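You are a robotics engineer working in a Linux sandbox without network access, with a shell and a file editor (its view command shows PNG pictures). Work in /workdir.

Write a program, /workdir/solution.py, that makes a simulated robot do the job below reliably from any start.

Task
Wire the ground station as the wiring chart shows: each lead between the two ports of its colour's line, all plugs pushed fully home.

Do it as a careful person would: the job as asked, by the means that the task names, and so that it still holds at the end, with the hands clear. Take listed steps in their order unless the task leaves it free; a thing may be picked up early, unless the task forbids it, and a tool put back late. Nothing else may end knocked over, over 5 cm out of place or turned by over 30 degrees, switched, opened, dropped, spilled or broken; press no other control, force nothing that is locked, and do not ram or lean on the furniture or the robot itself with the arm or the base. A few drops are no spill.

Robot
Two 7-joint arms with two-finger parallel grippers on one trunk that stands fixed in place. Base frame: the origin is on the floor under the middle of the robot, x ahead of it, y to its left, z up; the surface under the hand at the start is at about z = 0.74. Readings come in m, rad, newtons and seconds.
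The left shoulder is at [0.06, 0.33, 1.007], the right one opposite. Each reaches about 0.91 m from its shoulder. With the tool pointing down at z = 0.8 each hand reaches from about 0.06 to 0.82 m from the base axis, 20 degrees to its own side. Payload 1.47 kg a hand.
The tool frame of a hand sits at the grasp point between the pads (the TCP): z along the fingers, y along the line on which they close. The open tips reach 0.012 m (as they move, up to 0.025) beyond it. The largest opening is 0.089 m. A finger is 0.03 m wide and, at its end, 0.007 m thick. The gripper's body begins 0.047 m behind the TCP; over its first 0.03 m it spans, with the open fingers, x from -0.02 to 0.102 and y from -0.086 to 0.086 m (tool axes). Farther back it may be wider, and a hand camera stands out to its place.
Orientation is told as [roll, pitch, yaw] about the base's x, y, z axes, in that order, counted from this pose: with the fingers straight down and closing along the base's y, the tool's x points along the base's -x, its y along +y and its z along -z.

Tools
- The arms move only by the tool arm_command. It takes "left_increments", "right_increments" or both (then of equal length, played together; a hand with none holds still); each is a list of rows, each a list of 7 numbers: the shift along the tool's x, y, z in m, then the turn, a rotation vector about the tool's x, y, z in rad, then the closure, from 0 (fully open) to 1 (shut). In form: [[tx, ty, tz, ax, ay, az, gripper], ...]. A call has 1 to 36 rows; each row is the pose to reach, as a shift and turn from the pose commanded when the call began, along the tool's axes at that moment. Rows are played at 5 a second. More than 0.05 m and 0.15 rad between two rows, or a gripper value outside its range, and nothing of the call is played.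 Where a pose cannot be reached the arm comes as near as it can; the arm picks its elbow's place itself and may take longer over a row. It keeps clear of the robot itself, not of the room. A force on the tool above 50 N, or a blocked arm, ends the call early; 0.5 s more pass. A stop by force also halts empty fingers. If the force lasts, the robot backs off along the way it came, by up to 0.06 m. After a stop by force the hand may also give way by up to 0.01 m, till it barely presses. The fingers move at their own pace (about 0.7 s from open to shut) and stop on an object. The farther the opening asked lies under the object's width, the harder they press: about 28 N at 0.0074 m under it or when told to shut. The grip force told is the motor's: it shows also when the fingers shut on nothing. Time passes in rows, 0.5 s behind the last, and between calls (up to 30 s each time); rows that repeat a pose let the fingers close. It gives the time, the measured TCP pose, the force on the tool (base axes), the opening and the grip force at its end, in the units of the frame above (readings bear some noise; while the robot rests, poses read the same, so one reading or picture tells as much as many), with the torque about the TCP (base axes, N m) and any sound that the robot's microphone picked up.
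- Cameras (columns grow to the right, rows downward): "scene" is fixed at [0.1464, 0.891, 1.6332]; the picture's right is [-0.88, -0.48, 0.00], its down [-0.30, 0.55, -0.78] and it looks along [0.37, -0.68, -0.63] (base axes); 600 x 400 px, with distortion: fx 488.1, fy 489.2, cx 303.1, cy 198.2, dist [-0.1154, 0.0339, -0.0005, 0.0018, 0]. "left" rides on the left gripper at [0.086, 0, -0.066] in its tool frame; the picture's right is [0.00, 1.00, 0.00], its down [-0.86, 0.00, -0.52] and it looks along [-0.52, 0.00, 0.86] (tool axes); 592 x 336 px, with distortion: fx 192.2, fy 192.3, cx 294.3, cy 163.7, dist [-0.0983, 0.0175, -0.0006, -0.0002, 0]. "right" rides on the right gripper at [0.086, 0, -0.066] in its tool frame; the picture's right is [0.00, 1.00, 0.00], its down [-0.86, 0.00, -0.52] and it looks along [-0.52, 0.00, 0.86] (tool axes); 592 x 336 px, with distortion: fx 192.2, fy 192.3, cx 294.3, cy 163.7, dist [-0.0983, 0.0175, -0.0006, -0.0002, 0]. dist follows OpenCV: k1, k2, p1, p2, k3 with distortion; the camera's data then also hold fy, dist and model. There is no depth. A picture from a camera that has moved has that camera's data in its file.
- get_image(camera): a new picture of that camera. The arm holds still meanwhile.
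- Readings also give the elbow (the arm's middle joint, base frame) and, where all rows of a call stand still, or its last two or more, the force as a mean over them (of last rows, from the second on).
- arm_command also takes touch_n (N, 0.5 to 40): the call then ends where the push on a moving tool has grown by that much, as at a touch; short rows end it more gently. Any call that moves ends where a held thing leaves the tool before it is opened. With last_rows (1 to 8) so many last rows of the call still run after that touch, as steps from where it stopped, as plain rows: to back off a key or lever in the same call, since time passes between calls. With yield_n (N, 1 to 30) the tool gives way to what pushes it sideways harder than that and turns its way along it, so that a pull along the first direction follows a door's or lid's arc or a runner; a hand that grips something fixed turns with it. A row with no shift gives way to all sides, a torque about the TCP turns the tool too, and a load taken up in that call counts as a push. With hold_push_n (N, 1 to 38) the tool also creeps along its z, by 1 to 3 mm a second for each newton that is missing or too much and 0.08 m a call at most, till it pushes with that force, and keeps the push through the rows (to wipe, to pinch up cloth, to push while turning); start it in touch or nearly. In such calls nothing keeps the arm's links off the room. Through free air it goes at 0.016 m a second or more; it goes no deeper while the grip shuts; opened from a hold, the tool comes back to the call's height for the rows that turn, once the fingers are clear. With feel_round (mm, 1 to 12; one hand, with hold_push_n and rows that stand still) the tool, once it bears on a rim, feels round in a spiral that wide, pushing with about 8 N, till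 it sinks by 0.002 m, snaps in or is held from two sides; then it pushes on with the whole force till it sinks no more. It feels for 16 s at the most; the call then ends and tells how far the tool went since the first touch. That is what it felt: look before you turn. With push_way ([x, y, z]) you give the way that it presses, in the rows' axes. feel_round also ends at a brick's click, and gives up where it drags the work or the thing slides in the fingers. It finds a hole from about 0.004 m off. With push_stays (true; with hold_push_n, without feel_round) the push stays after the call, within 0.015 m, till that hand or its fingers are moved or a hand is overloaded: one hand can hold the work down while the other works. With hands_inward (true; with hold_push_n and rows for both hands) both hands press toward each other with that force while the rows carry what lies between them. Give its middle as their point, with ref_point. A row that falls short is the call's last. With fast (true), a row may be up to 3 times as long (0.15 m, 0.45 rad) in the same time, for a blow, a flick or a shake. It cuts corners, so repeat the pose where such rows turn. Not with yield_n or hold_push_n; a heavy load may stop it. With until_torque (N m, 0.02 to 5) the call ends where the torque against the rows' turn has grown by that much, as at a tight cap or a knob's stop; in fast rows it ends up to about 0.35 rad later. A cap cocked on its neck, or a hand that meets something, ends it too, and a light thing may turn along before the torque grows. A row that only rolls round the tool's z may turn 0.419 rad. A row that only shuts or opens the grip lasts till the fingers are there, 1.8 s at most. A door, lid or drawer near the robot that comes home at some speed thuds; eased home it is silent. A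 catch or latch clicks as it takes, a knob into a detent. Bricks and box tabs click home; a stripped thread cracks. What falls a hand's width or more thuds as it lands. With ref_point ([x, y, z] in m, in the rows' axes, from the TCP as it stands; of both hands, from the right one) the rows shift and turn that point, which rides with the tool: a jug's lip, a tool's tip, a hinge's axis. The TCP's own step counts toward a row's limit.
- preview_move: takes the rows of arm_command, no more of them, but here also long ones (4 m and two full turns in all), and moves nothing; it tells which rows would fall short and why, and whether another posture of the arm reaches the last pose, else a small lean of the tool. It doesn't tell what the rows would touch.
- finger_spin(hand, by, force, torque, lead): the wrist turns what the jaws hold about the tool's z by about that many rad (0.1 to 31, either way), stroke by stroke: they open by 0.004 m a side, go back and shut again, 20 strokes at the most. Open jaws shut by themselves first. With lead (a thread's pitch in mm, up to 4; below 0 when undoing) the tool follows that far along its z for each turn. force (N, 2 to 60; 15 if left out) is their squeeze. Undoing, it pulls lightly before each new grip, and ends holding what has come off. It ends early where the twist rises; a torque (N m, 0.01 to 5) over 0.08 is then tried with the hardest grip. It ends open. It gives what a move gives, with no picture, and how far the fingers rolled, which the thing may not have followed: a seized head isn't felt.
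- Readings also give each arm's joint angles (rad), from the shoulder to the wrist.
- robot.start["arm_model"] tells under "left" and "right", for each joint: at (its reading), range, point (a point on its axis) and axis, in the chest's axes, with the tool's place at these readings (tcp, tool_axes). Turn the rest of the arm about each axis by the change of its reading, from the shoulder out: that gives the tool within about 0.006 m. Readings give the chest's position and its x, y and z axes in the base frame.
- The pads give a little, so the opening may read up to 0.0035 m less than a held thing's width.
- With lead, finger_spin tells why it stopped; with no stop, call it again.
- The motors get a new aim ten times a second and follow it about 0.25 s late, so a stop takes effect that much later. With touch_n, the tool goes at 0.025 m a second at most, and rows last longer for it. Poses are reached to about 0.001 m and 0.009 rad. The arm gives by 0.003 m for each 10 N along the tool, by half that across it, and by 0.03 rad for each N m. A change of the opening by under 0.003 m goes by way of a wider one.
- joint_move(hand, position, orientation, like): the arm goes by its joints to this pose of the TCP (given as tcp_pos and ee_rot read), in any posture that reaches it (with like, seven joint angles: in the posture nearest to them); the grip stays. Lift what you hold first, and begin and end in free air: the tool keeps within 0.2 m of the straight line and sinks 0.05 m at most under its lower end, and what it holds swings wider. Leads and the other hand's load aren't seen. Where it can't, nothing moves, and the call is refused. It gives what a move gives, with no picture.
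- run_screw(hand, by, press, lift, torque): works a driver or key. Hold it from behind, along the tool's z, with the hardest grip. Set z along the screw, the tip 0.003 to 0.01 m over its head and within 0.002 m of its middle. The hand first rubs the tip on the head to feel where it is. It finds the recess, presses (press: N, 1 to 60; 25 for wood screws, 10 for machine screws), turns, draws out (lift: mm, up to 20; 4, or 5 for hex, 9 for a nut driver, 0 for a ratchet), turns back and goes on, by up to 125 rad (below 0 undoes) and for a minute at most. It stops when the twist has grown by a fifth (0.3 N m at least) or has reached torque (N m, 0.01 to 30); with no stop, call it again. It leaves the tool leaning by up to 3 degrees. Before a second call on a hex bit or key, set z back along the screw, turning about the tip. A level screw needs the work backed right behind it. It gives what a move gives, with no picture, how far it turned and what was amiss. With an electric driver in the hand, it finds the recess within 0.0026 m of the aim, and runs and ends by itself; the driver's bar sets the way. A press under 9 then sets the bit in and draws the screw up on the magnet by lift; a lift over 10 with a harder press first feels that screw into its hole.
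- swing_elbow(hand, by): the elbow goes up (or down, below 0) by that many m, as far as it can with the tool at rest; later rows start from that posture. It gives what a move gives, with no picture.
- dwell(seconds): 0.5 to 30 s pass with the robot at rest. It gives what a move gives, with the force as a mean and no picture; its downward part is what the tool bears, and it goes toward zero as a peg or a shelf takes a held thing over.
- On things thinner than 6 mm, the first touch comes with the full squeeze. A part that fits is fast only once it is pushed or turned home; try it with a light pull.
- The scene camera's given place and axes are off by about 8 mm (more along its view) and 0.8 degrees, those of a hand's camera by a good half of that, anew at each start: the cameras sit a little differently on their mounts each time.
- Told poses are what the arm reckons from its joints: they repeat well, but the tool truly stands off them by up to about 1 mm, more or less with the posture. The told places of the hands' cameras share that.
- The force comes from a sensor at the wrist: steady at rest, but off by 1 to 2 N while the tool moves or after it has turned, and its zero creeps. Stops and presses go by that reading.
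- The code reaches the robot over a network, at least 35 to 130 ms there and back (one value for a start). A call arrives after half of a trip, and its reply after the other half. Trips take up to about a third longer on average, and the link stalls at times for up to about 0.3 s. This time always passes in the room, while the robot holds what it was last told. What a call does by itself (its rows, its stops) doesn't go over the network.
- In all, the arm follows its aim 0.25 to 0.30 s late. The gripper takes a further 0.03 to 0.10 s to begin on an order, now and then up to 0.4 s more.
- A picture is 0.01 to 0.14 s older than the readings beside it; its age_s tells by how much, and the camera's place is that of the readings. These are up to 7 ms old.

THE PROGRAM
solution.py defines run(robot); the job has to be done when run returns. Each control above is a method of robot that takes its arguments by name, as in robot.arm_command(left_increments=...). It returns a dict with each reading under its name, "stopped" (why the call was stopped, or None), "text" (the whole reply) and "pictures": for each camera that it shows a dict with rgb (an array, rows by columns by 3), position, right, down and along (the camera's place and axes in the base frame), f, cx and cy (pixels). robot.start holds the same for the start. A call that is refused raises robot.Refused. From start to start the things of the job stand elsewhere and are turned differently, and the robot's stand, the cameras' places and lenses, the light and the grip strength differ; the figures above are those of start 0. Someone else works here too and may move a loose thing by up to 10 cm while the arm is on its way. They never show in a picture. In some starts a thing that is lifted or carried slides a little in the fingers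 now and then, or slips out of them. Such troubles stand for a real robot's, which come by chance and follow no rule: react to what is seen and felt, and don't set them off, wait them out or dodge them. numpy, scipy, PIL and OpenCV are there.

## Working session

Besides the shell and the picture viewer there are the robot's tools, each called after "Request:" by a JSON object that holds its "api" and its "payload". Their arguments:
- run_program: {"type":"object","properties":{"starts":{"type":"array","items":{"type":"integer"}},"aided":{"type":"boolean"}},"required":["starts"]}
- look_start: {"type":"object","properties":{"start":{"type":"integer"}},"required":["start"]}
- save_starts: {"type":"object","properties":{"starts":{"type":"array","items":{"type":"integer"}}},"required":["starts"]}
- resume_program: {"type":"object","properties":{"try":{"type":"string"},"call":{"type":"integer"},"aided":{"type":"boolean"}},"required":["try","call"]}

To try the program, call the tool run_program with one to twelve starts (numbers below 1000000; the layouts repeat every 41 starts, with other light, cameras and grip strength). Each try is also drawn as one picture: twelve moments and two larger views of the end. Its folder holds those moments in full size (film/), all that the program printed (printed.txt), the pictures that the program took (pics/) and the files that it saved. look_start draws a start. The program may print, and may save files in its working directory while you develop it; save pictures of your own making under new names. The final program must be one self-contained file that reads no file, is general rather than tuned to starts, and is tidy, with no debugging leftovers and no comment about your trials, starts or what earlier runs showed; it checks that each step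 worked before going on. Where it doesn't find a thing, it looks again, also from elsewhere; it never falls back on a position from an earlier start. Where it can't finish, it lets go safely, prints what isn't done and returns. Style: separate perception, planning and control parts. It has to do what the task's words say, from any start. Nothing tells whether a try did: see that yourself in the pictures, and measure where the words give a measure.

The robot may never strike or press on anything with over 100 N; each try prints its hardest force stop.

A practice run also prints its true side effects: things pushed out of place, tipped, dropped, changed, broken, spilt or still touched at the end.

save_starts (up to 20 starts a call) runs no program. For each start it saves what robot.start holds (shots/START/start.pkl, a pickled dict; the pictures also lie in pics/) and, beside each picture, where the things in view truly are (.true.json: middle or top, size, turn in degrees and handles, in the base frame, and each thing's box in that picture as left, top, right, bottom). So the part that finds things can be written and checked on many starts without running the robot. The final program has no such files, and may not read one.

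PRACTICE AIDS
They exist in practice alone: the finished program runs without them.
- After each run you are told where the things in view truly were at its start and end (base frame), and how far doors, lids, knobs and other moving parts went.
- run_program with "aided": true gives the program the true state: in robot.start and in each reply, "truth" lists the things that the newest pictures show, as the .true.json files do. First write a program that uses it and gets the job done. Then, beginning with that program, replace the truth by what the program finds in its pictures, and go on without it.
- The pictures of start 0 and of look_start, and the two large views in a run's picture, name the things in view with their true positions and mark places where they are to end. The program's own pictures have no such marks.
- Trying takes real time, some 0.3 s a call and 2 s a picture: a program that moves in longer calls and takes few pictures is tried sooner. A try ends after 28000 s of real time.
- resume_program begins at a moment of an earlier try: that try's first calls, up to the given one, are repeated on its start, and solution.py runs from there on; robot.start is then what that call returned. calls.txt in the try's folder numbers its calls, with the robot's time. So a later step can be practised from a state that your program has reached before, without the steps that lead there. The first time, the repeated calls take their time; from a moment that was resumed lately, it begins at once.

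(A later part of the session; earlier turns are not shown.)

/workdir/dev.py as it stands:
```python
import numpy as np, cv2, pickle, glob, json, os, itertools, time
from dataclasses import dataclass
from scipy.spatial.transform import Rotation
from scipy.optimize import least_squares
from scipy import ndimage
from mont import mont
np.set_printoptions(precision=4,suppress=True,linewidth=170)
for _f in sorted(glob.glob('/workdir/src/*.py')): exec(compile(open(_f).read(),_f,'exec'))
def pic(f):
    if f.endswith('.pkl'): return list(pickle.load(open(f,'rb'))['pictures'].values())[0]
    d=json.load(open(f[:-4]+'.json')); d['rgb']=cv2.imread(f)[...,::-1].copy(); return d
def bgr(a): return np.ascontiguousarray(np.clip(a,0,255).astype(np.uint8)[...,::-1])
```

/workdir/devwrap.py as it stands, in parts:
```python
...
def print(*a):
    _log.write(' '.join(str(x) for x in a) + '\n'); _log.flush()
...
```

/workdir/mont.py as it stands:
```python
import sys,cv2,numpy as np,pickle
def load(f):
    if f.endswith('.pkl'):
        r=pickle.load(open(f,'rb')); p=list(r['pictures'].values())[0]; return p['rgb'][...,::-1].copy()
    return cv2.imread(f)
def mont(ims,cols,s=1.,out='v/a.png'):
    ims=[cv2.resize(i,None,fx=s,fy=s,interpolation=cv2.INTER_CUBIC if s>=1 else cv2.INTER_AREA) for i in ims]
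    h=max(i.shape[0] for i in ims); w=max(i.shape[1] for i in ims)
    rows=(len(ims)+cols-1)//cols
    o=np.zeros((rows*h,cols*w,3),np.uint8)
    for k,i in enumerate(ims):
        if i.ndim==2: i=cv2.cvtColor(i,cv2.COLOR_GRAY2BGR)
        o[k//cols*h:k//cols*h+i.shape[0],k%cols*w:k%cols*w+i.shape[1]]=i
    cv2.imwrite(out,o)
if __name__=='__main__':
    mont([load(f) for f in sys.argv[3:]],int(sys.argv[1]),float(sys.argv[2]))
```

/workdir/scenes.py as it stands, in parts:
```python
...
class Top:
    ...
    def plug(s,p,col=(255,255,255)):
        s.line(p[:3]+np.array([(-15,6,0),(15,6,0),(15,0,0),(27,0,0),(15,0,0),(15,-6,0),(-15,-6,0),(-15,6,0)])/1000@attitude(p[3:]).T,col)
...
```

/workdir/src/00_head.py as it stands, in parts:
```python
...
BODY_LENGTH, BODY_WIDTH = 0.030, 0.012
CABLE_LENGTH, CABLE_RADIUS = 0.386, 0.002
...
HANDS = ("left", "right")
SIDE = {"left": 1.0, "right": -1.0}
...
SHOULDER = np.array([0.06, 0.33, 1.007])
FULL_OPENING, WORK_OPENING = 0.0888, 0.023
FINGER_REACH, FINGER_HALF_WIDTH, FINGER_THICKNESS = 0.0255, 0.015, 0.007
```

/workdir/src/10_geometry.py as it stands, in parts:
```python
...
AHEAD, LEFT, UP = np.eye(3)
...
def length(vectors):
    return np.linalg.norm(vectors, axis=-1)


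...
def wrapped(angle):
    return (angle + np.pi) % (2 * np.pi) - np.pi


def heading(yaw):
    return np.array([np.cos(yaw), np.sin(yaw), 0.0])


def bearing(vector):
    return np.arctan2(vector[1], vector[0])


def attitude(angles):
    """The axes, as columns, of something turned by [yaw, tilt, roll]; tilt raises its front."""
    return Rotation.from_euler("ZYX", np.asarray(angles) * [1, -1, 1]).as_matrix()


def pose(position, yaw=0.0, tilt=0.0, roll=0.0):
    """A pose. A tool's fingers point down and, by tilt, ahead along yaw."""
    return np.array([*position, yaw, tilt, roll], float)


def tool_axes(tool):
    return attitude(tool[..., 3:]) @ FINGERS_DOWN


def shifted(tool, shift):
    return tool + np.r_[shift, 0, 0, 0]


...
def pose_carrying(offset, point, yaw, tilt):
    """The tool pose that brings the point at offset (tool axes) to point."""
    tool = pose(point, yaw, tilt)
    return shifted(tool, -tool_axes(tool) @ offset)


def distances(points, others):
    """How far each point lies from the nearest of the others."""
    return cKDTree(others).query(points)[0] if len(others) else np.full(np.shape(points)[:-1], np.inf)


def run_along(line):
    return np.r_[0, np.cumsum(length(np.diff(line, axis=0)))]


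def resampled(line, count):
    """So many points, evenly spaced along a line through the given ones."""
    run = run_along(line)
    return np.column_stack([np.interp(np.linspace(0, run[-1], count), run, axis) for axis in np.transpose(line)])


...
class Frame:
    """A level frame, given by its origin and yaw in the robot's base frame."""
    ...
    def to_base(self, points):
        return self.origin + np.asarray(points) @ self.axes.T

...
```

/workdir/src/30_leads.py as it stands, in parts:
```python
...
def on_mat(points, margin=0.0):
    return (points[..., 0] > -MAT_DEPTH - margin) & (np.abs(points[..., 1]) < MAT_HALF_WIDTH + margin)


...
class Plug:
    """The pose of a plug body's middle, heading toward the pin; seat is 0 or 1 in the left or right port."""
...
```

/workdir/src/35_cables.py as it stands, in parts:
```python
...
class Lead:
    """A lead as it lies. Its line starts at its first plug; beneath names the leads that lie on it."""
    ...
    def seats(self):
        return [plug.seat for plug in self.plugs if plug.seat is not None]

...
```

```bash
cd /workdir && cat > src/40_grasps.py <<'E'
# ============================================================================ planning: grasps and paths

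TILT = 0.42
HOLD = pose_carrying([FINGER_HALF_WIDTH, 0, FINGER_REACH], [-0.0164, 0, -0.005], 0, TILT)[:3]
HAND_CORNERS = np.array([(x, side * y, z) for side in (1, -1) for x, y, z in (
    (-0.015, 0.019, 0.0255), (0.015, 0.019, 0.0255), (-0.02, 0.075, -0.047), (0.02, 0.075, -0.047),
    (-0.058, 0.035, -0.065), (0.102, 0.04, -0.047))])
WRIST_LENGTH, ARM_REACH = 0.247, 0.708
HANGING_LENGTH = 0.25


@dataclass
class CableGrasp:
    """A grasp across a cable: offset is how far from its middle, inward points into the lead's loop."""
    point: np.ndarray
    inward: float
    offset: float
    hoist: np.ndarray

    @property
    def cost(self):
        return 15 * max(self.offset - 0.015, 0)

    def tool(self, side):
        return pose(self.point + (FINGER_REACH - CABLE_RADIUS) * UP, wrapped(self.inward + side * np.pi / 2))


def within_reach(frame, hand, tool):
    """A quick estimate, for planning, of whether a hand can take a pose."""
    tip, wrist = frame.to_base([tool[:3], tool[:3] - WRIST_LENGTH * tool_axes(tool)[:, 2]]) * [1, SIDE[hand], 1]
    return length(wrist - SHOULDER) < ARM_REACH and tip[0] > 0.19 and length((tip - SHOULDER)[:2]) > 0.18


def clear_of_devices(tool):
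    return (tool[0] + HAND_CORNERS @ tool_axes(tool)[0]).max() < -0.003


def clearance(tool, balls):
    """How far the fingers, the slot between them and the camera stay from the balls."""
    x, y, z = ((balls[:, :3] - tool[:3]) @ tool_axes(tool)).T
    fingers = np.max([np.abs(x) - FINGER_HALF_WIDTH, z - FINGER_REACH - 0.002,
                      np.abs(y) - WORK_OPENING / 2 - FINGER_THICKNESS - 0.25 * (FINGER_REACH - z)], 0)
    camera = np.max([np.abs(x - 0.06) - 0.045, np.abs(y) - 0.035, z + 0.047], 0)
    return np.min(np.minimum(fingers, camera) - balls[:, 3], initial=np.inf)


def plug_grasp(plug_pose):
    """The tool pose that holds a plug at this pose."""
    yaw, pitch = plug_pose[3:5]
    return pose(plug_pose[:3] + attitude([yaw, pitch, 0]) @ HOLD, yaw, TILT + pitch)


def resting(plug):
    """A loose plug's pose, without the error in height and pitch where it plainly lies flat."""
    x, y, z, yaw, pitch, _ = plug.pose
    if z < BODY_WIDTH / 2 + 0.0015 and abs(pitch) < 0.07:
        return pose([x, y, BODY_WIDTH / 2], yaw)
    return pose([x, y, max(z, (BODY_WIDTH + BODY_LENGTH * abs(pitch)) / 2)], yaw, pitch)


def hindrances(plug, lead, leads):
    """What keeps the fingers from a plug: the colours of leads, and "devices"."""
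    tool = plug_grasp(resting(plug))
    found = set() if clear_of_devices(tool) else {"devices"}
    for other in leads:
        balls = other.balls()
        if other is lead:
            balls = balls[distances(balls[:, :2], plug.along(np.linspace(-0.04, 0.02, 13))[:, :2]) > 0.007]
        if clearance(tool, balls) < 0.0005:
            found.add(other.colour)
    return found


def cable_grasps(lead, leads):
    """The grasps with room for the fingers along a lead's cable, the nearest to its middle first."""
    line = lead.line
    turn = np.sign(np.cross(line - line[0], np.roll(line, -1, 0) - line[0])[:, 2].sum())
    others = [other.balls() for other in leads if other is not lead]
    grasps = []
    for index in range(8, LINE_POINTS - 8, 2):
        share = index / (LINE_POINTS - 1)
        point = line[index - 5:index + 6].mean(0)
        point[2] = min(point[2], CABLE_RADIUS)
        grasp = CableGrasp(point, bearing(line[index + 5] - line[index - 5]) + turn * np.pi / 2,
                           abs(share - 0.5) * CABLE_LENGTH, line[-1] + np.clip(3 * share - 1, 0, 1) * (line[0] - line[-1]))
        balls = np.concatenate(others + [np.delete(lead.balls(), np.s_[max(index - 12, 0):min(index + 13, LINE_POINTS)], 0)])
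        balls[:, 2] = np.maximum(balls[:, 2], point[2])
        if clearance(grasp.tool(1), balls) > 0.002 and clear_of_devices(grasp.tool(np.sign(-np.sin(grasp.inward)))):
            grasps.append(grasp)
    return sorted(grasps, key=lambda grasp: grasp.offset)


def hoist_path(grasp, side):
    """The way on which the hand peels a lead off the table until it hangs clear, without dragging its plugs."""
    forward, height = (grasp.hoist - grasp.point) * [1, 1, 0], HANGING_LENGTH + grasp.offset
    return [shifted(grasp.tool(side), along * forward + up * height * UP)
            for along, up in ((0.18, 0.4), (0.59, 0.8), (1, 1), (0.9, 1.16))]


def laying_path(grasp, side, spot):
    """The way on which the hand lays a hanging lead down, plugs first, to end at the spot."""
    yaw = grasp.tool(side)[3]
    end = pose(spot[:3] + (FINGER_REACH + 0.004) * UP, yaw + wrapped(spot[3] + side * np.pi / 2 - yaw))
    scale = 1 + grasp.offset / HANGING_LENGTH
    forward = heading(spot[3]) * min(0.17 * scale, (-0.09 - spot[0]) / np.cos(spot[3]))
    return [shifted(end, along * forward + up * scale * UP)
            for along, up in ((0.9, 0.285), (1, 0.245), (1, 0.205), (0.76, 0.165), (0.35, 0.085), (0.04, 0.012), (0, 0))]


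def free_place(lead, port, leads, allowed):
    """A pose for a plug on the mat, with room around it and handy for its port; None if there is none."""
    balls = np.concatenate([other.balls() for other in leads if other is not lead] + [np.empty((0, 4))])
    partner = lead.ports.sum(0) - port
    places = [pose([x, y, BODY_WIDTH / 2]) for x in np.arange(-0.22, -0.07, 0.015)
              for y in port[1] + np.arange(-0.15, 0.15, 0.01)]
    places = [place for place in places if on_mat(place, -0.02) and allowed(place)
              and length(place[:3] - partner) < 0.8 * CABLE_LENGTH and (place[1] - partner[1]) / (port - partner)[1] > 0.5]
    return max(places, default=None, key=lambda place: min(distances(place[:2], balls[:, :2]), 0.04)
               - 0.1 * length(place[:3] - port + 0.1 * AHEAD))
E
cat > src/45_order.py <<'E'
# ============================================================================ planning: order of work

PLUG_POINTS = [0, 1, 2, 3, -4, -3, -2, -1]
BEND_POINTS = [19, 20, 21]
SPOTS = [pose([x, y, 0], yaw) for x in (-0.34, -0.315, -0.285) for y in np.arange(-0.28, 0.281, 0.02)
         for yaw in (0, 0.4, -0.4) if abs(y + 0.2 * np.sin(yaw)) < 0.281]
ANOTHER_SHIFT, NEVER = 1.7, 100.0


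@dataclass
class Step:
    """Either shifts a lead to the spot with this number or puts a plug in the port at seat."""
    lead: Lead
    spot: int = None
    plug: Plug = None
    seat: int = None


def ramp(value, none, full):
    return np.clip((value - none) / (full - none), 0, 1)


def outline(left, right, cable):
    """Points along a lead, from the pin of its left plug to that of its right one."""
    spine = np.linspace(0.02, -0.013, 4)
    return np.r_[left.along(spine), resampled(cable, 33), right.along(spine[::-1])]


def loop_outline(left, right):
    """The outline that a lead takes between two plugs which head the same way."""
    share = np.linspace(0, 1, 40)[:, None]
    cables = [left.tail + (right.tail - left.tail) * share ** 2 * (3 - 2 * share)
              - 4 * depth * share * (1 - share) * heading(left.pose[3]) for depth in np.arange(0.03, 0.2, 0.005)]
    return outline(left, right, min(cables, key=lambda cable: abs(run_along(cable)[-1] - CABLE_LENGTH)))


def left_to_right(lead):
    """A lead's plugs and line in the order that leaves its loop untwisted; the line's ends stand for unseen plugs."""
    line = lead.line
    plugs = lead.plugs + [Plug(pose(line[end], bearing(line[end] - line[inner]))) for end, inner in ((0, 5), (-1, -6))
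                          ][len(lead.plugs):]
    area = np.cross(line - line[0], np.roll(line, -1, 0) - line[0])[:, 2].sum()
    in_order = plugs[0].seat == 0 if lead.seats else area > 0
    return (plugs, line) if in_order else (plugs[::-1], line[::-1])


class Gaps:
    """Looks up how far points lie from each of many outlines, seen from above."""
    CELL, CORNER, SHAPE = 0.005, -0.5, (101, 201)

    def __init__(self, outlines):
        self.fields = []
        for points in outlines:
            empty = cv2.polylines(np.ones(self.SHAPE, np.uint8), [self._cells(points)[:, ::-1]], False, 0)
            self.fields.append(cv2.distanceTransform(empty, cv2.DIST_L2, 5).ravel() * self.CELL)

    def _cells(self, points):
        return np.round((points[..., :2] - self.CORNER) / self.CELL).astype(np.int32)

    def __call__(self, groups):
        """For each group of points and each outline, the least gap."""
        cells = np.ravel_multi_index(np.moveaxis(self._cells(groups), -1, 0), self.SHAPE, "clip")
        return np.transpose([field[cells].min(1) for field in self.fields])


class Agenda:
    """Chooses the next step, so that no lead has to be pulled out from under another one.

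    It rehearses every order of wiring, with the shifts that the order needs. A berth is a number for a
    way that a lead can lie: first the spots, then the leads as they lie now, then their plugged loops.
    Costs are counted in shifts; toil holds what earlier attempts at (colour, "shift" or "plug") add.
    """

    def __init__(self, leads, frame, toil):
        self.leads, self.frame, self.toil = {lead.colour: lead for lead in leads}, frame, toil
        self.now = {colour: len(SPOTS) + number for number, colour in enumerate(self.leads)}
        self.wired = {colour: berth + len(leads) for colour, berth in self.now.items()}
        laid = [Plug(pose([0.195, side * 0.04, BODY_WIDTH / 2])) for side in (1, -1)]
        self.plugs = [[Plug(pose(Frame(spot[:3], spot[3]).to_base(plug.pose[:3]), spot[3])) for plug in laid]
                      for spot in SPOTS] + [left_to_right(lead)[0] for lead in leads]
        laid = loop_outline(*laid)
        lying = [outline(*plugs, line) for plugs, line in map(left_to_right, leads)]
        loops = [now if len(lead.seats) == 2 else loop_outline(*(Plug(pose(port - 0.015 * AHEAD)) for port in lead.ports))
                 for lead, now in zip(leads, lying)]
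        outlines = np.array([Frame(spot[:3], spot[3]).to_base(laid) for spot in SPOTS] + lying)
        gaps = Gaps([*outlines, *loops])
        self.aside = outlines[:, PLUG_POINTS, 1].mean(1)
        self.touch = ramp(gaps(outlines), 0.03, 0.005)
        self.crowding = ramp(gaps(outlines[:, PLUG_POINTS]), 0.045, 0.015)
        self.bend_crowding = ramp(gaps(outlines[:, BEND_POINTS]), 0.03, 0.015)
        self.sweep = {lead.colour: ramp(gaps(np.hstack([outlines + share * (loop - outlines)
                                                        for share in (0.25, 0.5, 0.75)])), 0.02, 0.005)
                      for lead, loop in zip(leads, loops)}
        self.pickable = np.array([[[abs(plug.pose[3]) < 1.3 and within_reach(frame, hand, plug_grasp(plug.pose))
                                    for hand in HANDS] for plug in plugs] for plugs in self.plugs])
        self.wiring = {lead.colour: self._wiring_costs(lead) for lead in leads}
        self.hindrances = {lead.colour: set().union(*(hindrances(plug, lead, leads) for plug in lead.loose))
                           for lead in leads}
        self.handling = np.array([self._spot_costs(spot) for spot in SPOTS] + [self._lift_costs(lead) for lead in leads])
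        self.barred = {colour: np.zeros(len(SPOTS)) for colour in self.leads}

    def _spot_costs(self, spot):
        """For each hand, what it costs to lay a lead at a spot or to lift it from there."""
        path = laying_path(CableGrasp(spot[:3], spot[3], 0, spot[:3]), 1, spot)
        return [0.2 * abs(spot[3]) + 4 * abs(spot[0] + 0.315)
                + NEVER * (not all(within_reach(self.frame, hand, tool) for tool in (path[1], path[-1]))) for hand in HANDS]

    def _lift_costs(self, lead):
        """For each hand, what it costs to lift a lead from where it lies."""
        grasps = [] if lead.seats else cable_grasps(lead, self.leads.values())
        return [next((grasp.cost for grasp in grasps if all(within_reach(self.frame, hand, tool) for tool in
                                                            (grasp.tool(1), hoist_path(grasp, 1)[2]))), NEVER)
                for hand in HANDS]

    def _wiring_costs(self, lead):
        """For each berth, what it costs to wire the lead from there, beginning at the left or the right port."""
        poses = np.array([[plug.pose for plug in plugs] for plugs in self.plugs])
        at_ports = [[within_reach(self.frame, hand, plug_grasp(pose(port))) for hand in HANDS] for port in lead.ports]
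        unreachable = ~(self.pickable & at_ports).any(2).all(1)
        twisted = poses[:, 0, 1] < poses[:, 1, 1]
        waiting = poses[:, ::-1, :3] - (lead.ports - 0.04 * AHEAD)
        drag = ((length(waiting) - 0.16).clip(0) / 0.1) ** 2
        crossing = 3 * ramp(waiting[..., 1] * [1, -1], -0.04, 0.0)
        inner_first = 0.15 * (np.abs(lead.ports[:, 1]) > np.abs(lead.ports[::-1, 1]))
        return drag + crossing + inner_first + (5 * unreachable + 3 * twisted + 0.2 * (poses[..., 3] ** 2).sum(1))[:, None]

    def _shift(self, colour, order, berths, steps, waiting=()):
        """Rehearses shifting a lead, after those that lie on it, to the spot that suits the order; gives the cost."""
        cost = sum(self._shift(other, order, berths, steps, (*waiting, colour))
                   if other not in waiting and colour not in self._on_top(other, berths) else 0.3
                   for other in self._on_top(colour, berths))
        before = order[:order.index(colour)]
        finished = [self.wired[other] for other in self.leads if other not in order[len(before):]]
        start = berths.pop(colour)
        staying = self.wiring[colour].min(1) + 1.5 * self.crowding[:, finished + list(berths.values())].sum(1)
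        moving_on = (ANOTHER_SHIFT + 2 * np.abs(self.aside - self.leads[colour].ports[:, 1].mean())
                     + self.bend_crowding[:, list(berths.values())].sum(1))
        in_the_way = self.touch[:, [self.wired[other] for other in before]]
        outlook = np.minimum(staying + 4 * in_the_way.sum(1), moving_on) + 6 * in_the_way[:, :1].sum(1)
        effort = (1 + self.toil[colour, "shift"] + (self.handling + self.handling[start]).min(1)
                  + 0.15 * self.touch[:, finished].sum(1))
        for other, berth in berths.items():
            effort = effort + self.touch[:, berth] + 0.5 * (self.crowding[:, berth] + self.crowding[berth, :len(effort)])
            outlook = outlook + 1.5 * self.touch[:, berth] * (other in before)
        berths[colour] = int(((effort + outlook)[:len(SPOTS)] + self.barred[colour]).argmin())
        steps.append(Step(self.leads[colour], spot=berths[colour]))
        return cost + effort[berths[colour]] + self.barred[colour][berths[colour]]

    def _on_top(self, colour, berths):
        """The unwired leads that lie on this one; berths lists the leads in the order in which they were laid."""
        later = list(berths)[list(berths).index(colour) + 1:]
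        return [other for other, berth in berths.items() if (
            other in later and self.touch[berths[colour], berth] > 0.8 if berth < len(SPOTS)
            else berths[colour] == self.now[colour] and other in self.leads[colour].beneath)]

    def _trouble(self, colour, berths):
        """What it costs to wire a lead from its berth, as the others lie."""
        berth = berths[colour]
        others = [berths[other] for other in berths if other != colour]
        cost = 6 * self.touch[others, self.wired[colour]].sum() + 1.2 * self.sweep[colour][berth, others].sum()
        if self.leads[colour].seats:
            return cost + self.toil[colour, "plug"]
        cost += self.wiring[colour][berth].min() + 3 * len(self._on_top(colour, berths))
        finished = set(self.leads) - set(berths)
        if berth < len(SPOTS):
            return cost + 1.5 * self.crowding[berth, others + [self.wired[other] for other in finished]].sum()
        gone = {other for other in berths if berths[other] != self.now[other]}
        return cost + self.toil[colour, "plug"] + 8 * bool(self.hindrances[colour] - gone)

    def _rehearse(self, order):
        """The cost and the steps of wiring the leads in this order."""
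        berths, steps, cost = {colour: self.now[colour] for colour in order}, [], 0
        while order:
            colour = order[0]
            options = [(self._trouble(colour, berths), 0, berths, [])]
            for other in order if len(steps) < 20 else ():
                if options[0][0] > 1 and (other == colour or self._in_the_way(other, colour, berths)):
                    after, shifts = dict(berths), []
                    effort = self._shift(other, order, after, shifts)
                    options.append((effort + self._trouble(colour, after), effort, after, shifts))
            trouble, effort, berths, shifts = min(options, key=lambda option: option[0])
            cost, steps = cost + (effort if shifts else trouble), steps + shifts
            if not shifts:
                lead, berth = self.leads[colour], berths.pop(colour)
                seat = 1 - lead.seats[0] if lead.seats else int(self.wiring[colour][berth].argmin())
                steps.append(Step(lead, plug=self.plugs[berth][seat], seat=seat))
                order = order[1:]
                cost += 3 * sum(bool(self.leads[other].seats) for other in order)
        return cost, steps

    def _in_the_way(self, other, colour, berths):
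        return (self.touch[berths[other], self.wired[colour]] + self.sweep[colour][berths[colour], berths[other]]
                + self.crowding[berths[colour], berths[other]] > 0 or other in self._on_top(colour, berths))

    def next_step(self):
        unfinished = [colour for colour, lead in self.leads.items() if len(lead.seats) < 2]
        cost, steps = min(map(self._rehearse, permutations(unfinished)), key=lambda rehearsal: rehearsal[0])
        print("AGENDA", round(cost, 2), *[f"{s.lead.colour}:" + (f"seat{s.seat}" if s.spot is None else "(%.3f,%.2f,%.1f)" % tuple(SPOTS[s.spot][[0, 1, 3]])) for s in steps])  #DEV
        return steps[0]

    def bar(self, step):
        """Keeps a lead off a spot that turned out to be beyond reach, and off its neighbours."""
        self.barred[step.lead.colour] += 3 * (length(np.array(SPOTS) - SPOTS[step.spot]) < 0.022)
E
cat > t9.py <<'E'
from scenes import *
import dev
def load(s):
    o,yaw,ports,L=pickle.load(open(f'v/leads{s}.pkl','rb'))
    return Frame(o,yaw),[Lead(c,p,[Plug(*q) for q in P],line,b) for c,p,P,line,b in L]
if __name__=='__main__':
  for s in sys.argv[1:]:
    f,L=load(s); t=time.time(); A=Agenda(L,f,Counter()); t1=time.time()
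    print(s,f.origin[:2].round(2),*[f'{l.colour[:3]}{A.handling[A.now[l.colour]].round(1)}{l.beneath or ""}{A.hindrances[l.colour] or ""}' for l in L if A.handling[A.now[l.colour]].max()>0 or l.beneath or A.hindrances[l.colour]]); A.next_step()
  print(t1-t,time.time()-t1)
E
python3 t9.py 0 1 2 3 4 5 6 7 8 9 10 11 12 14 16
```

```text
0 [0.63 0.01] red[0. 0.]{'yellow'} yel[0.9 0.9]{'red'} gre[  0. 100.] blu[100.   0.]
AGENDA 8.68 black:(-0.340,-0.18,0.0) red:(-0.315,0.08,0.0) red:seat1 green:(-0.315,0.28,0.0) yellow:seat1 blue:(-0.315,0.14,0.0) black:seat1 green:(-0.315,-0.12,-0.4) green:seat0 blue:(-0.340,0.18,0.4) blue:seat0
1 [0.58 0.06] red[0. 0.]{'black'}{'black'} gre[0.1 0.1] bla[0.7 1.2]
AGENDA 10.91 yellow:(-0.315,0.26,0.0) green:(-0.285,-0.12,0.0) blue:(-0.285,0.14,0.0) green:seat1 yellow:(-0.315,-0.14,0.0) black:(-0.340,-0.28,0.0) blue:seat1 red:seat0 yellow:(-0.340,-0.04,0.0) yellow:seat1 black:(-0.340,-0.12,0.4) black:seat0
2 [0.53 0.01] yel[1.4 1.4]{'blue'} gre[  0. 100.] blu[100.    1.4]{'yellow'}
AGENDA 15.59 black:(-0.340,-0.02,0.0) blue:(-0.315,0.12,0.0) green:(-0.340,-0.26,0.0) blue:seat1 black:(-0.315,0.22,0.0) red:seat0 yellow:(-0.315,0.08,0.0) green:seat0 black:(-0.340,-0.04,0.0) black:seat0 yellow:(-0.285,-0.12,0.4) yellow:seat1
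3 [ 0.63 -0.09] blu[100.   0.]
AGENDA 9.73 black:(-0.340,-0.22,0.0) red:seat0 yellow:(-0.315,-0.08,0.0) yellow:seat1 black:(-0.340,-0.12,0.4) green:(-0.285,-0.16,0.0) blue:(-0.340,0.26,0.0) green:seat0 blue:seat0 black:seat0
4 [0.59 0.06] gre[  0.1 100. ]{'black'} bla[  0.3 100. ]{'green'}
AGENDA 11.24 black:(-0.340,-0.28,0.0) red:seat0 yellow:(-0.315,-0.02,0.0) green:(-0.285,-0.14,0.0) black:(-0.315,0.12,0.0) blue:(-0.340,0.26,0.0) green:seat0 black:(-0.285,-0.22,0.0) yellow:seat1 black:seat1 blue:seat0
5 [0.53 0.11] yel[0. 0.]{'blue'} gre[  0. 100.] blu[0. 0.]{'yellow'}
AGENDA 10.29 black:(-0.315,-0.28,0.0) red:seat0 blue:(-0.315,0.08,0.0) yellow:(-0.340,-0.04,0.0) green:(-0.285,-0.16,0.0) black:(-0.285,0.22,0.0) green:seat0 black:(-0.285,-0.22,0.0) blue:seat1 yellow:seat1 black:seat1
6 [0.63 0.11] red[  0.2 100. ]{'black'} gre[  0. 100.] blu[100.   0.] bla[  0. 100.]{'red'}
AGENDA 9.02 black:(-0.340,-0.12,-0.4) red:seat0 yellow:(-0.315,-0.04,0.0) yellow:seat1 blue:(-0.315,0.06,0.0) black:seat1 green:(-0.285,-0.16,0.0) green:seat0 blue:(-0.340,0.18,0.4) blue:seat0
7 [0.54 0.01] red[0. 0.]{'yellow'} yel[0. 0.]{'red'} gre[  0. 100.] blu[100.   0.]
AGENDA 11.74 black:(-0.340,-0.14,-0.4) red:(-0.315,0.08,0.0) red:seat1 yellow:(-0.315,-0.04,0.0) yellow:seat1 black:(-0.340,-0.10,0.4) blue:(-0.315,0.14,0.0) green:(-0.315,-0.22,0.0) green:seat0 black:seat0 blue:(-0.340,0.18,0.4) blue:seat0
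8 [0.53 0.01] red[1.1 1.1]{'yellow'} yel[1.4 1.4] gre[  0. 100.]
AGENDA 13.41 blue:(-0.340,0.10,0.0) green:(-0.315,-0.24,0.0) yellow:(-0.285,0.24,0.0) green:seat0 blue:(-0.315,-0.14,0.0) black:(-0.285,-0.28,0.0) red:seat0 yellow:seat0 blue:(-0.340,0.18,0.4) blue:seat0 black:(-0.340,-0.12,0.4) black:seat0
9 [0.59 0.01] yel[100.    1.6]{'blue'} gre[  0. 100.] blu[100.    1.6]{'yellow'} bla[0. 0.]{'red'}
AGENDA 17.65 green:(-0.315,0.26,0.0) red:(-0.285,-0.08,0.4) black:(-0.285,-0.28,0.0) red:seat0 yellow:(-0.315,-0.06,0.0) green:(-0.315,0.28,0.0) yellow:seat1 black:(-0.340,-0.02,-0.4) blue:(-0.315,0.14,0.0) black:seat0 green:(-0.285,-0.16,0.0) green:seat0 blue:(-0.340,0.18,0.4) blue:seat0
10 [0.58 0.01] yel[100.    0.5] gre[  0. 100.] blu[0. 0.]{'yellow'}{'yellow'}
AGENDA 12.6 black:(-0.285,-0.28,0.0) red:seat0 yellow:(-0.315,-0.04,0.0) yellow:seat1 green:(-0.340,-0.02,-0.4) black:(-0.315,0.06,0.0) blue:(-0.340,0.18,0.4) green:seat1 black:(-0.340,-0.12,0.4) black:seat0 blue:seat0
11 [0.63 0.01] yel[100.    0.9]{'blue'} gre[  0. 100.] blu[100.   1.] bla[  0. 100.]
AGENDA 14.57 black:(-0.340,0.22,0.0) red:seat0 blue:(-0.285,0.08,0.0) yellow:(-0.315,0.04,0.0) black:(-0.315,-0.10,0.0) black:seat0 green:(-0.285,-0.14,0.0) green:seat0 yellow:(-0.285,-0.12,0.4) blue:seat1 yellow:seat1
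12 [0.53 0.01] red[0. 0.]{'black', 'yellow'} yel[0. 0.]{'red'} gre[  0.2 100. ] bla[0. 0.]{'red'}
AGENDA 10.77 black:(-0.340,-0.26,0.0) red:(-0.315,0.08,0.0) red:seat1 yellow:(-0.315,-0.08,0.0) yellow:seat1 black:(-0.340,-0.12,0.4) blue:(-0.315,0.12,0.0) green:(-0.315,-0.22,0.0) green:seat0 blue:(-0.340,0.18,0.4) blue:seat0 black:seat0
14 [0.58 0.01] yel[0. 0.]{'red'}{'red'} gre[0.2 0.2]{'black'} blu[100.   0.]
AGENDA 9.68 black:(-0.340,0.20,0.4) green:(-0.315,-0.18,0.0) green:seat0 red:(-0.315,0.10,0.0) red:seat1 yellow:(-0.315,-0.04,0.0) yellow:seat1 blue:(-0.315,0.12,0.0) black:(-0.340,-0.12,0.4) black:seat0 blue:(-0.340,0.26,0.0) blue:seat0
16 [0.59 0.06] red[0. 0.]{'black'}{'black'} blu[100.   0.]
AGENDA 11.2 black:(-0.315,0.26,0.0) green:(-0.340,-0.28,0.0) red:seat0 yellow:(-0.315,-0.08,0.0) black:(-0.315,0.28,0.0) yellow:seat1 green:(-0.340,-0.16,0.0) blue:(-0.315,0.14,0.0) green:seat0 black:(-0.340,-0.12,0.4) black:seat0 blue:(-0.340,0.18,0.4) blue:seat0
0.28548312187194824 0.28470516204833984
```

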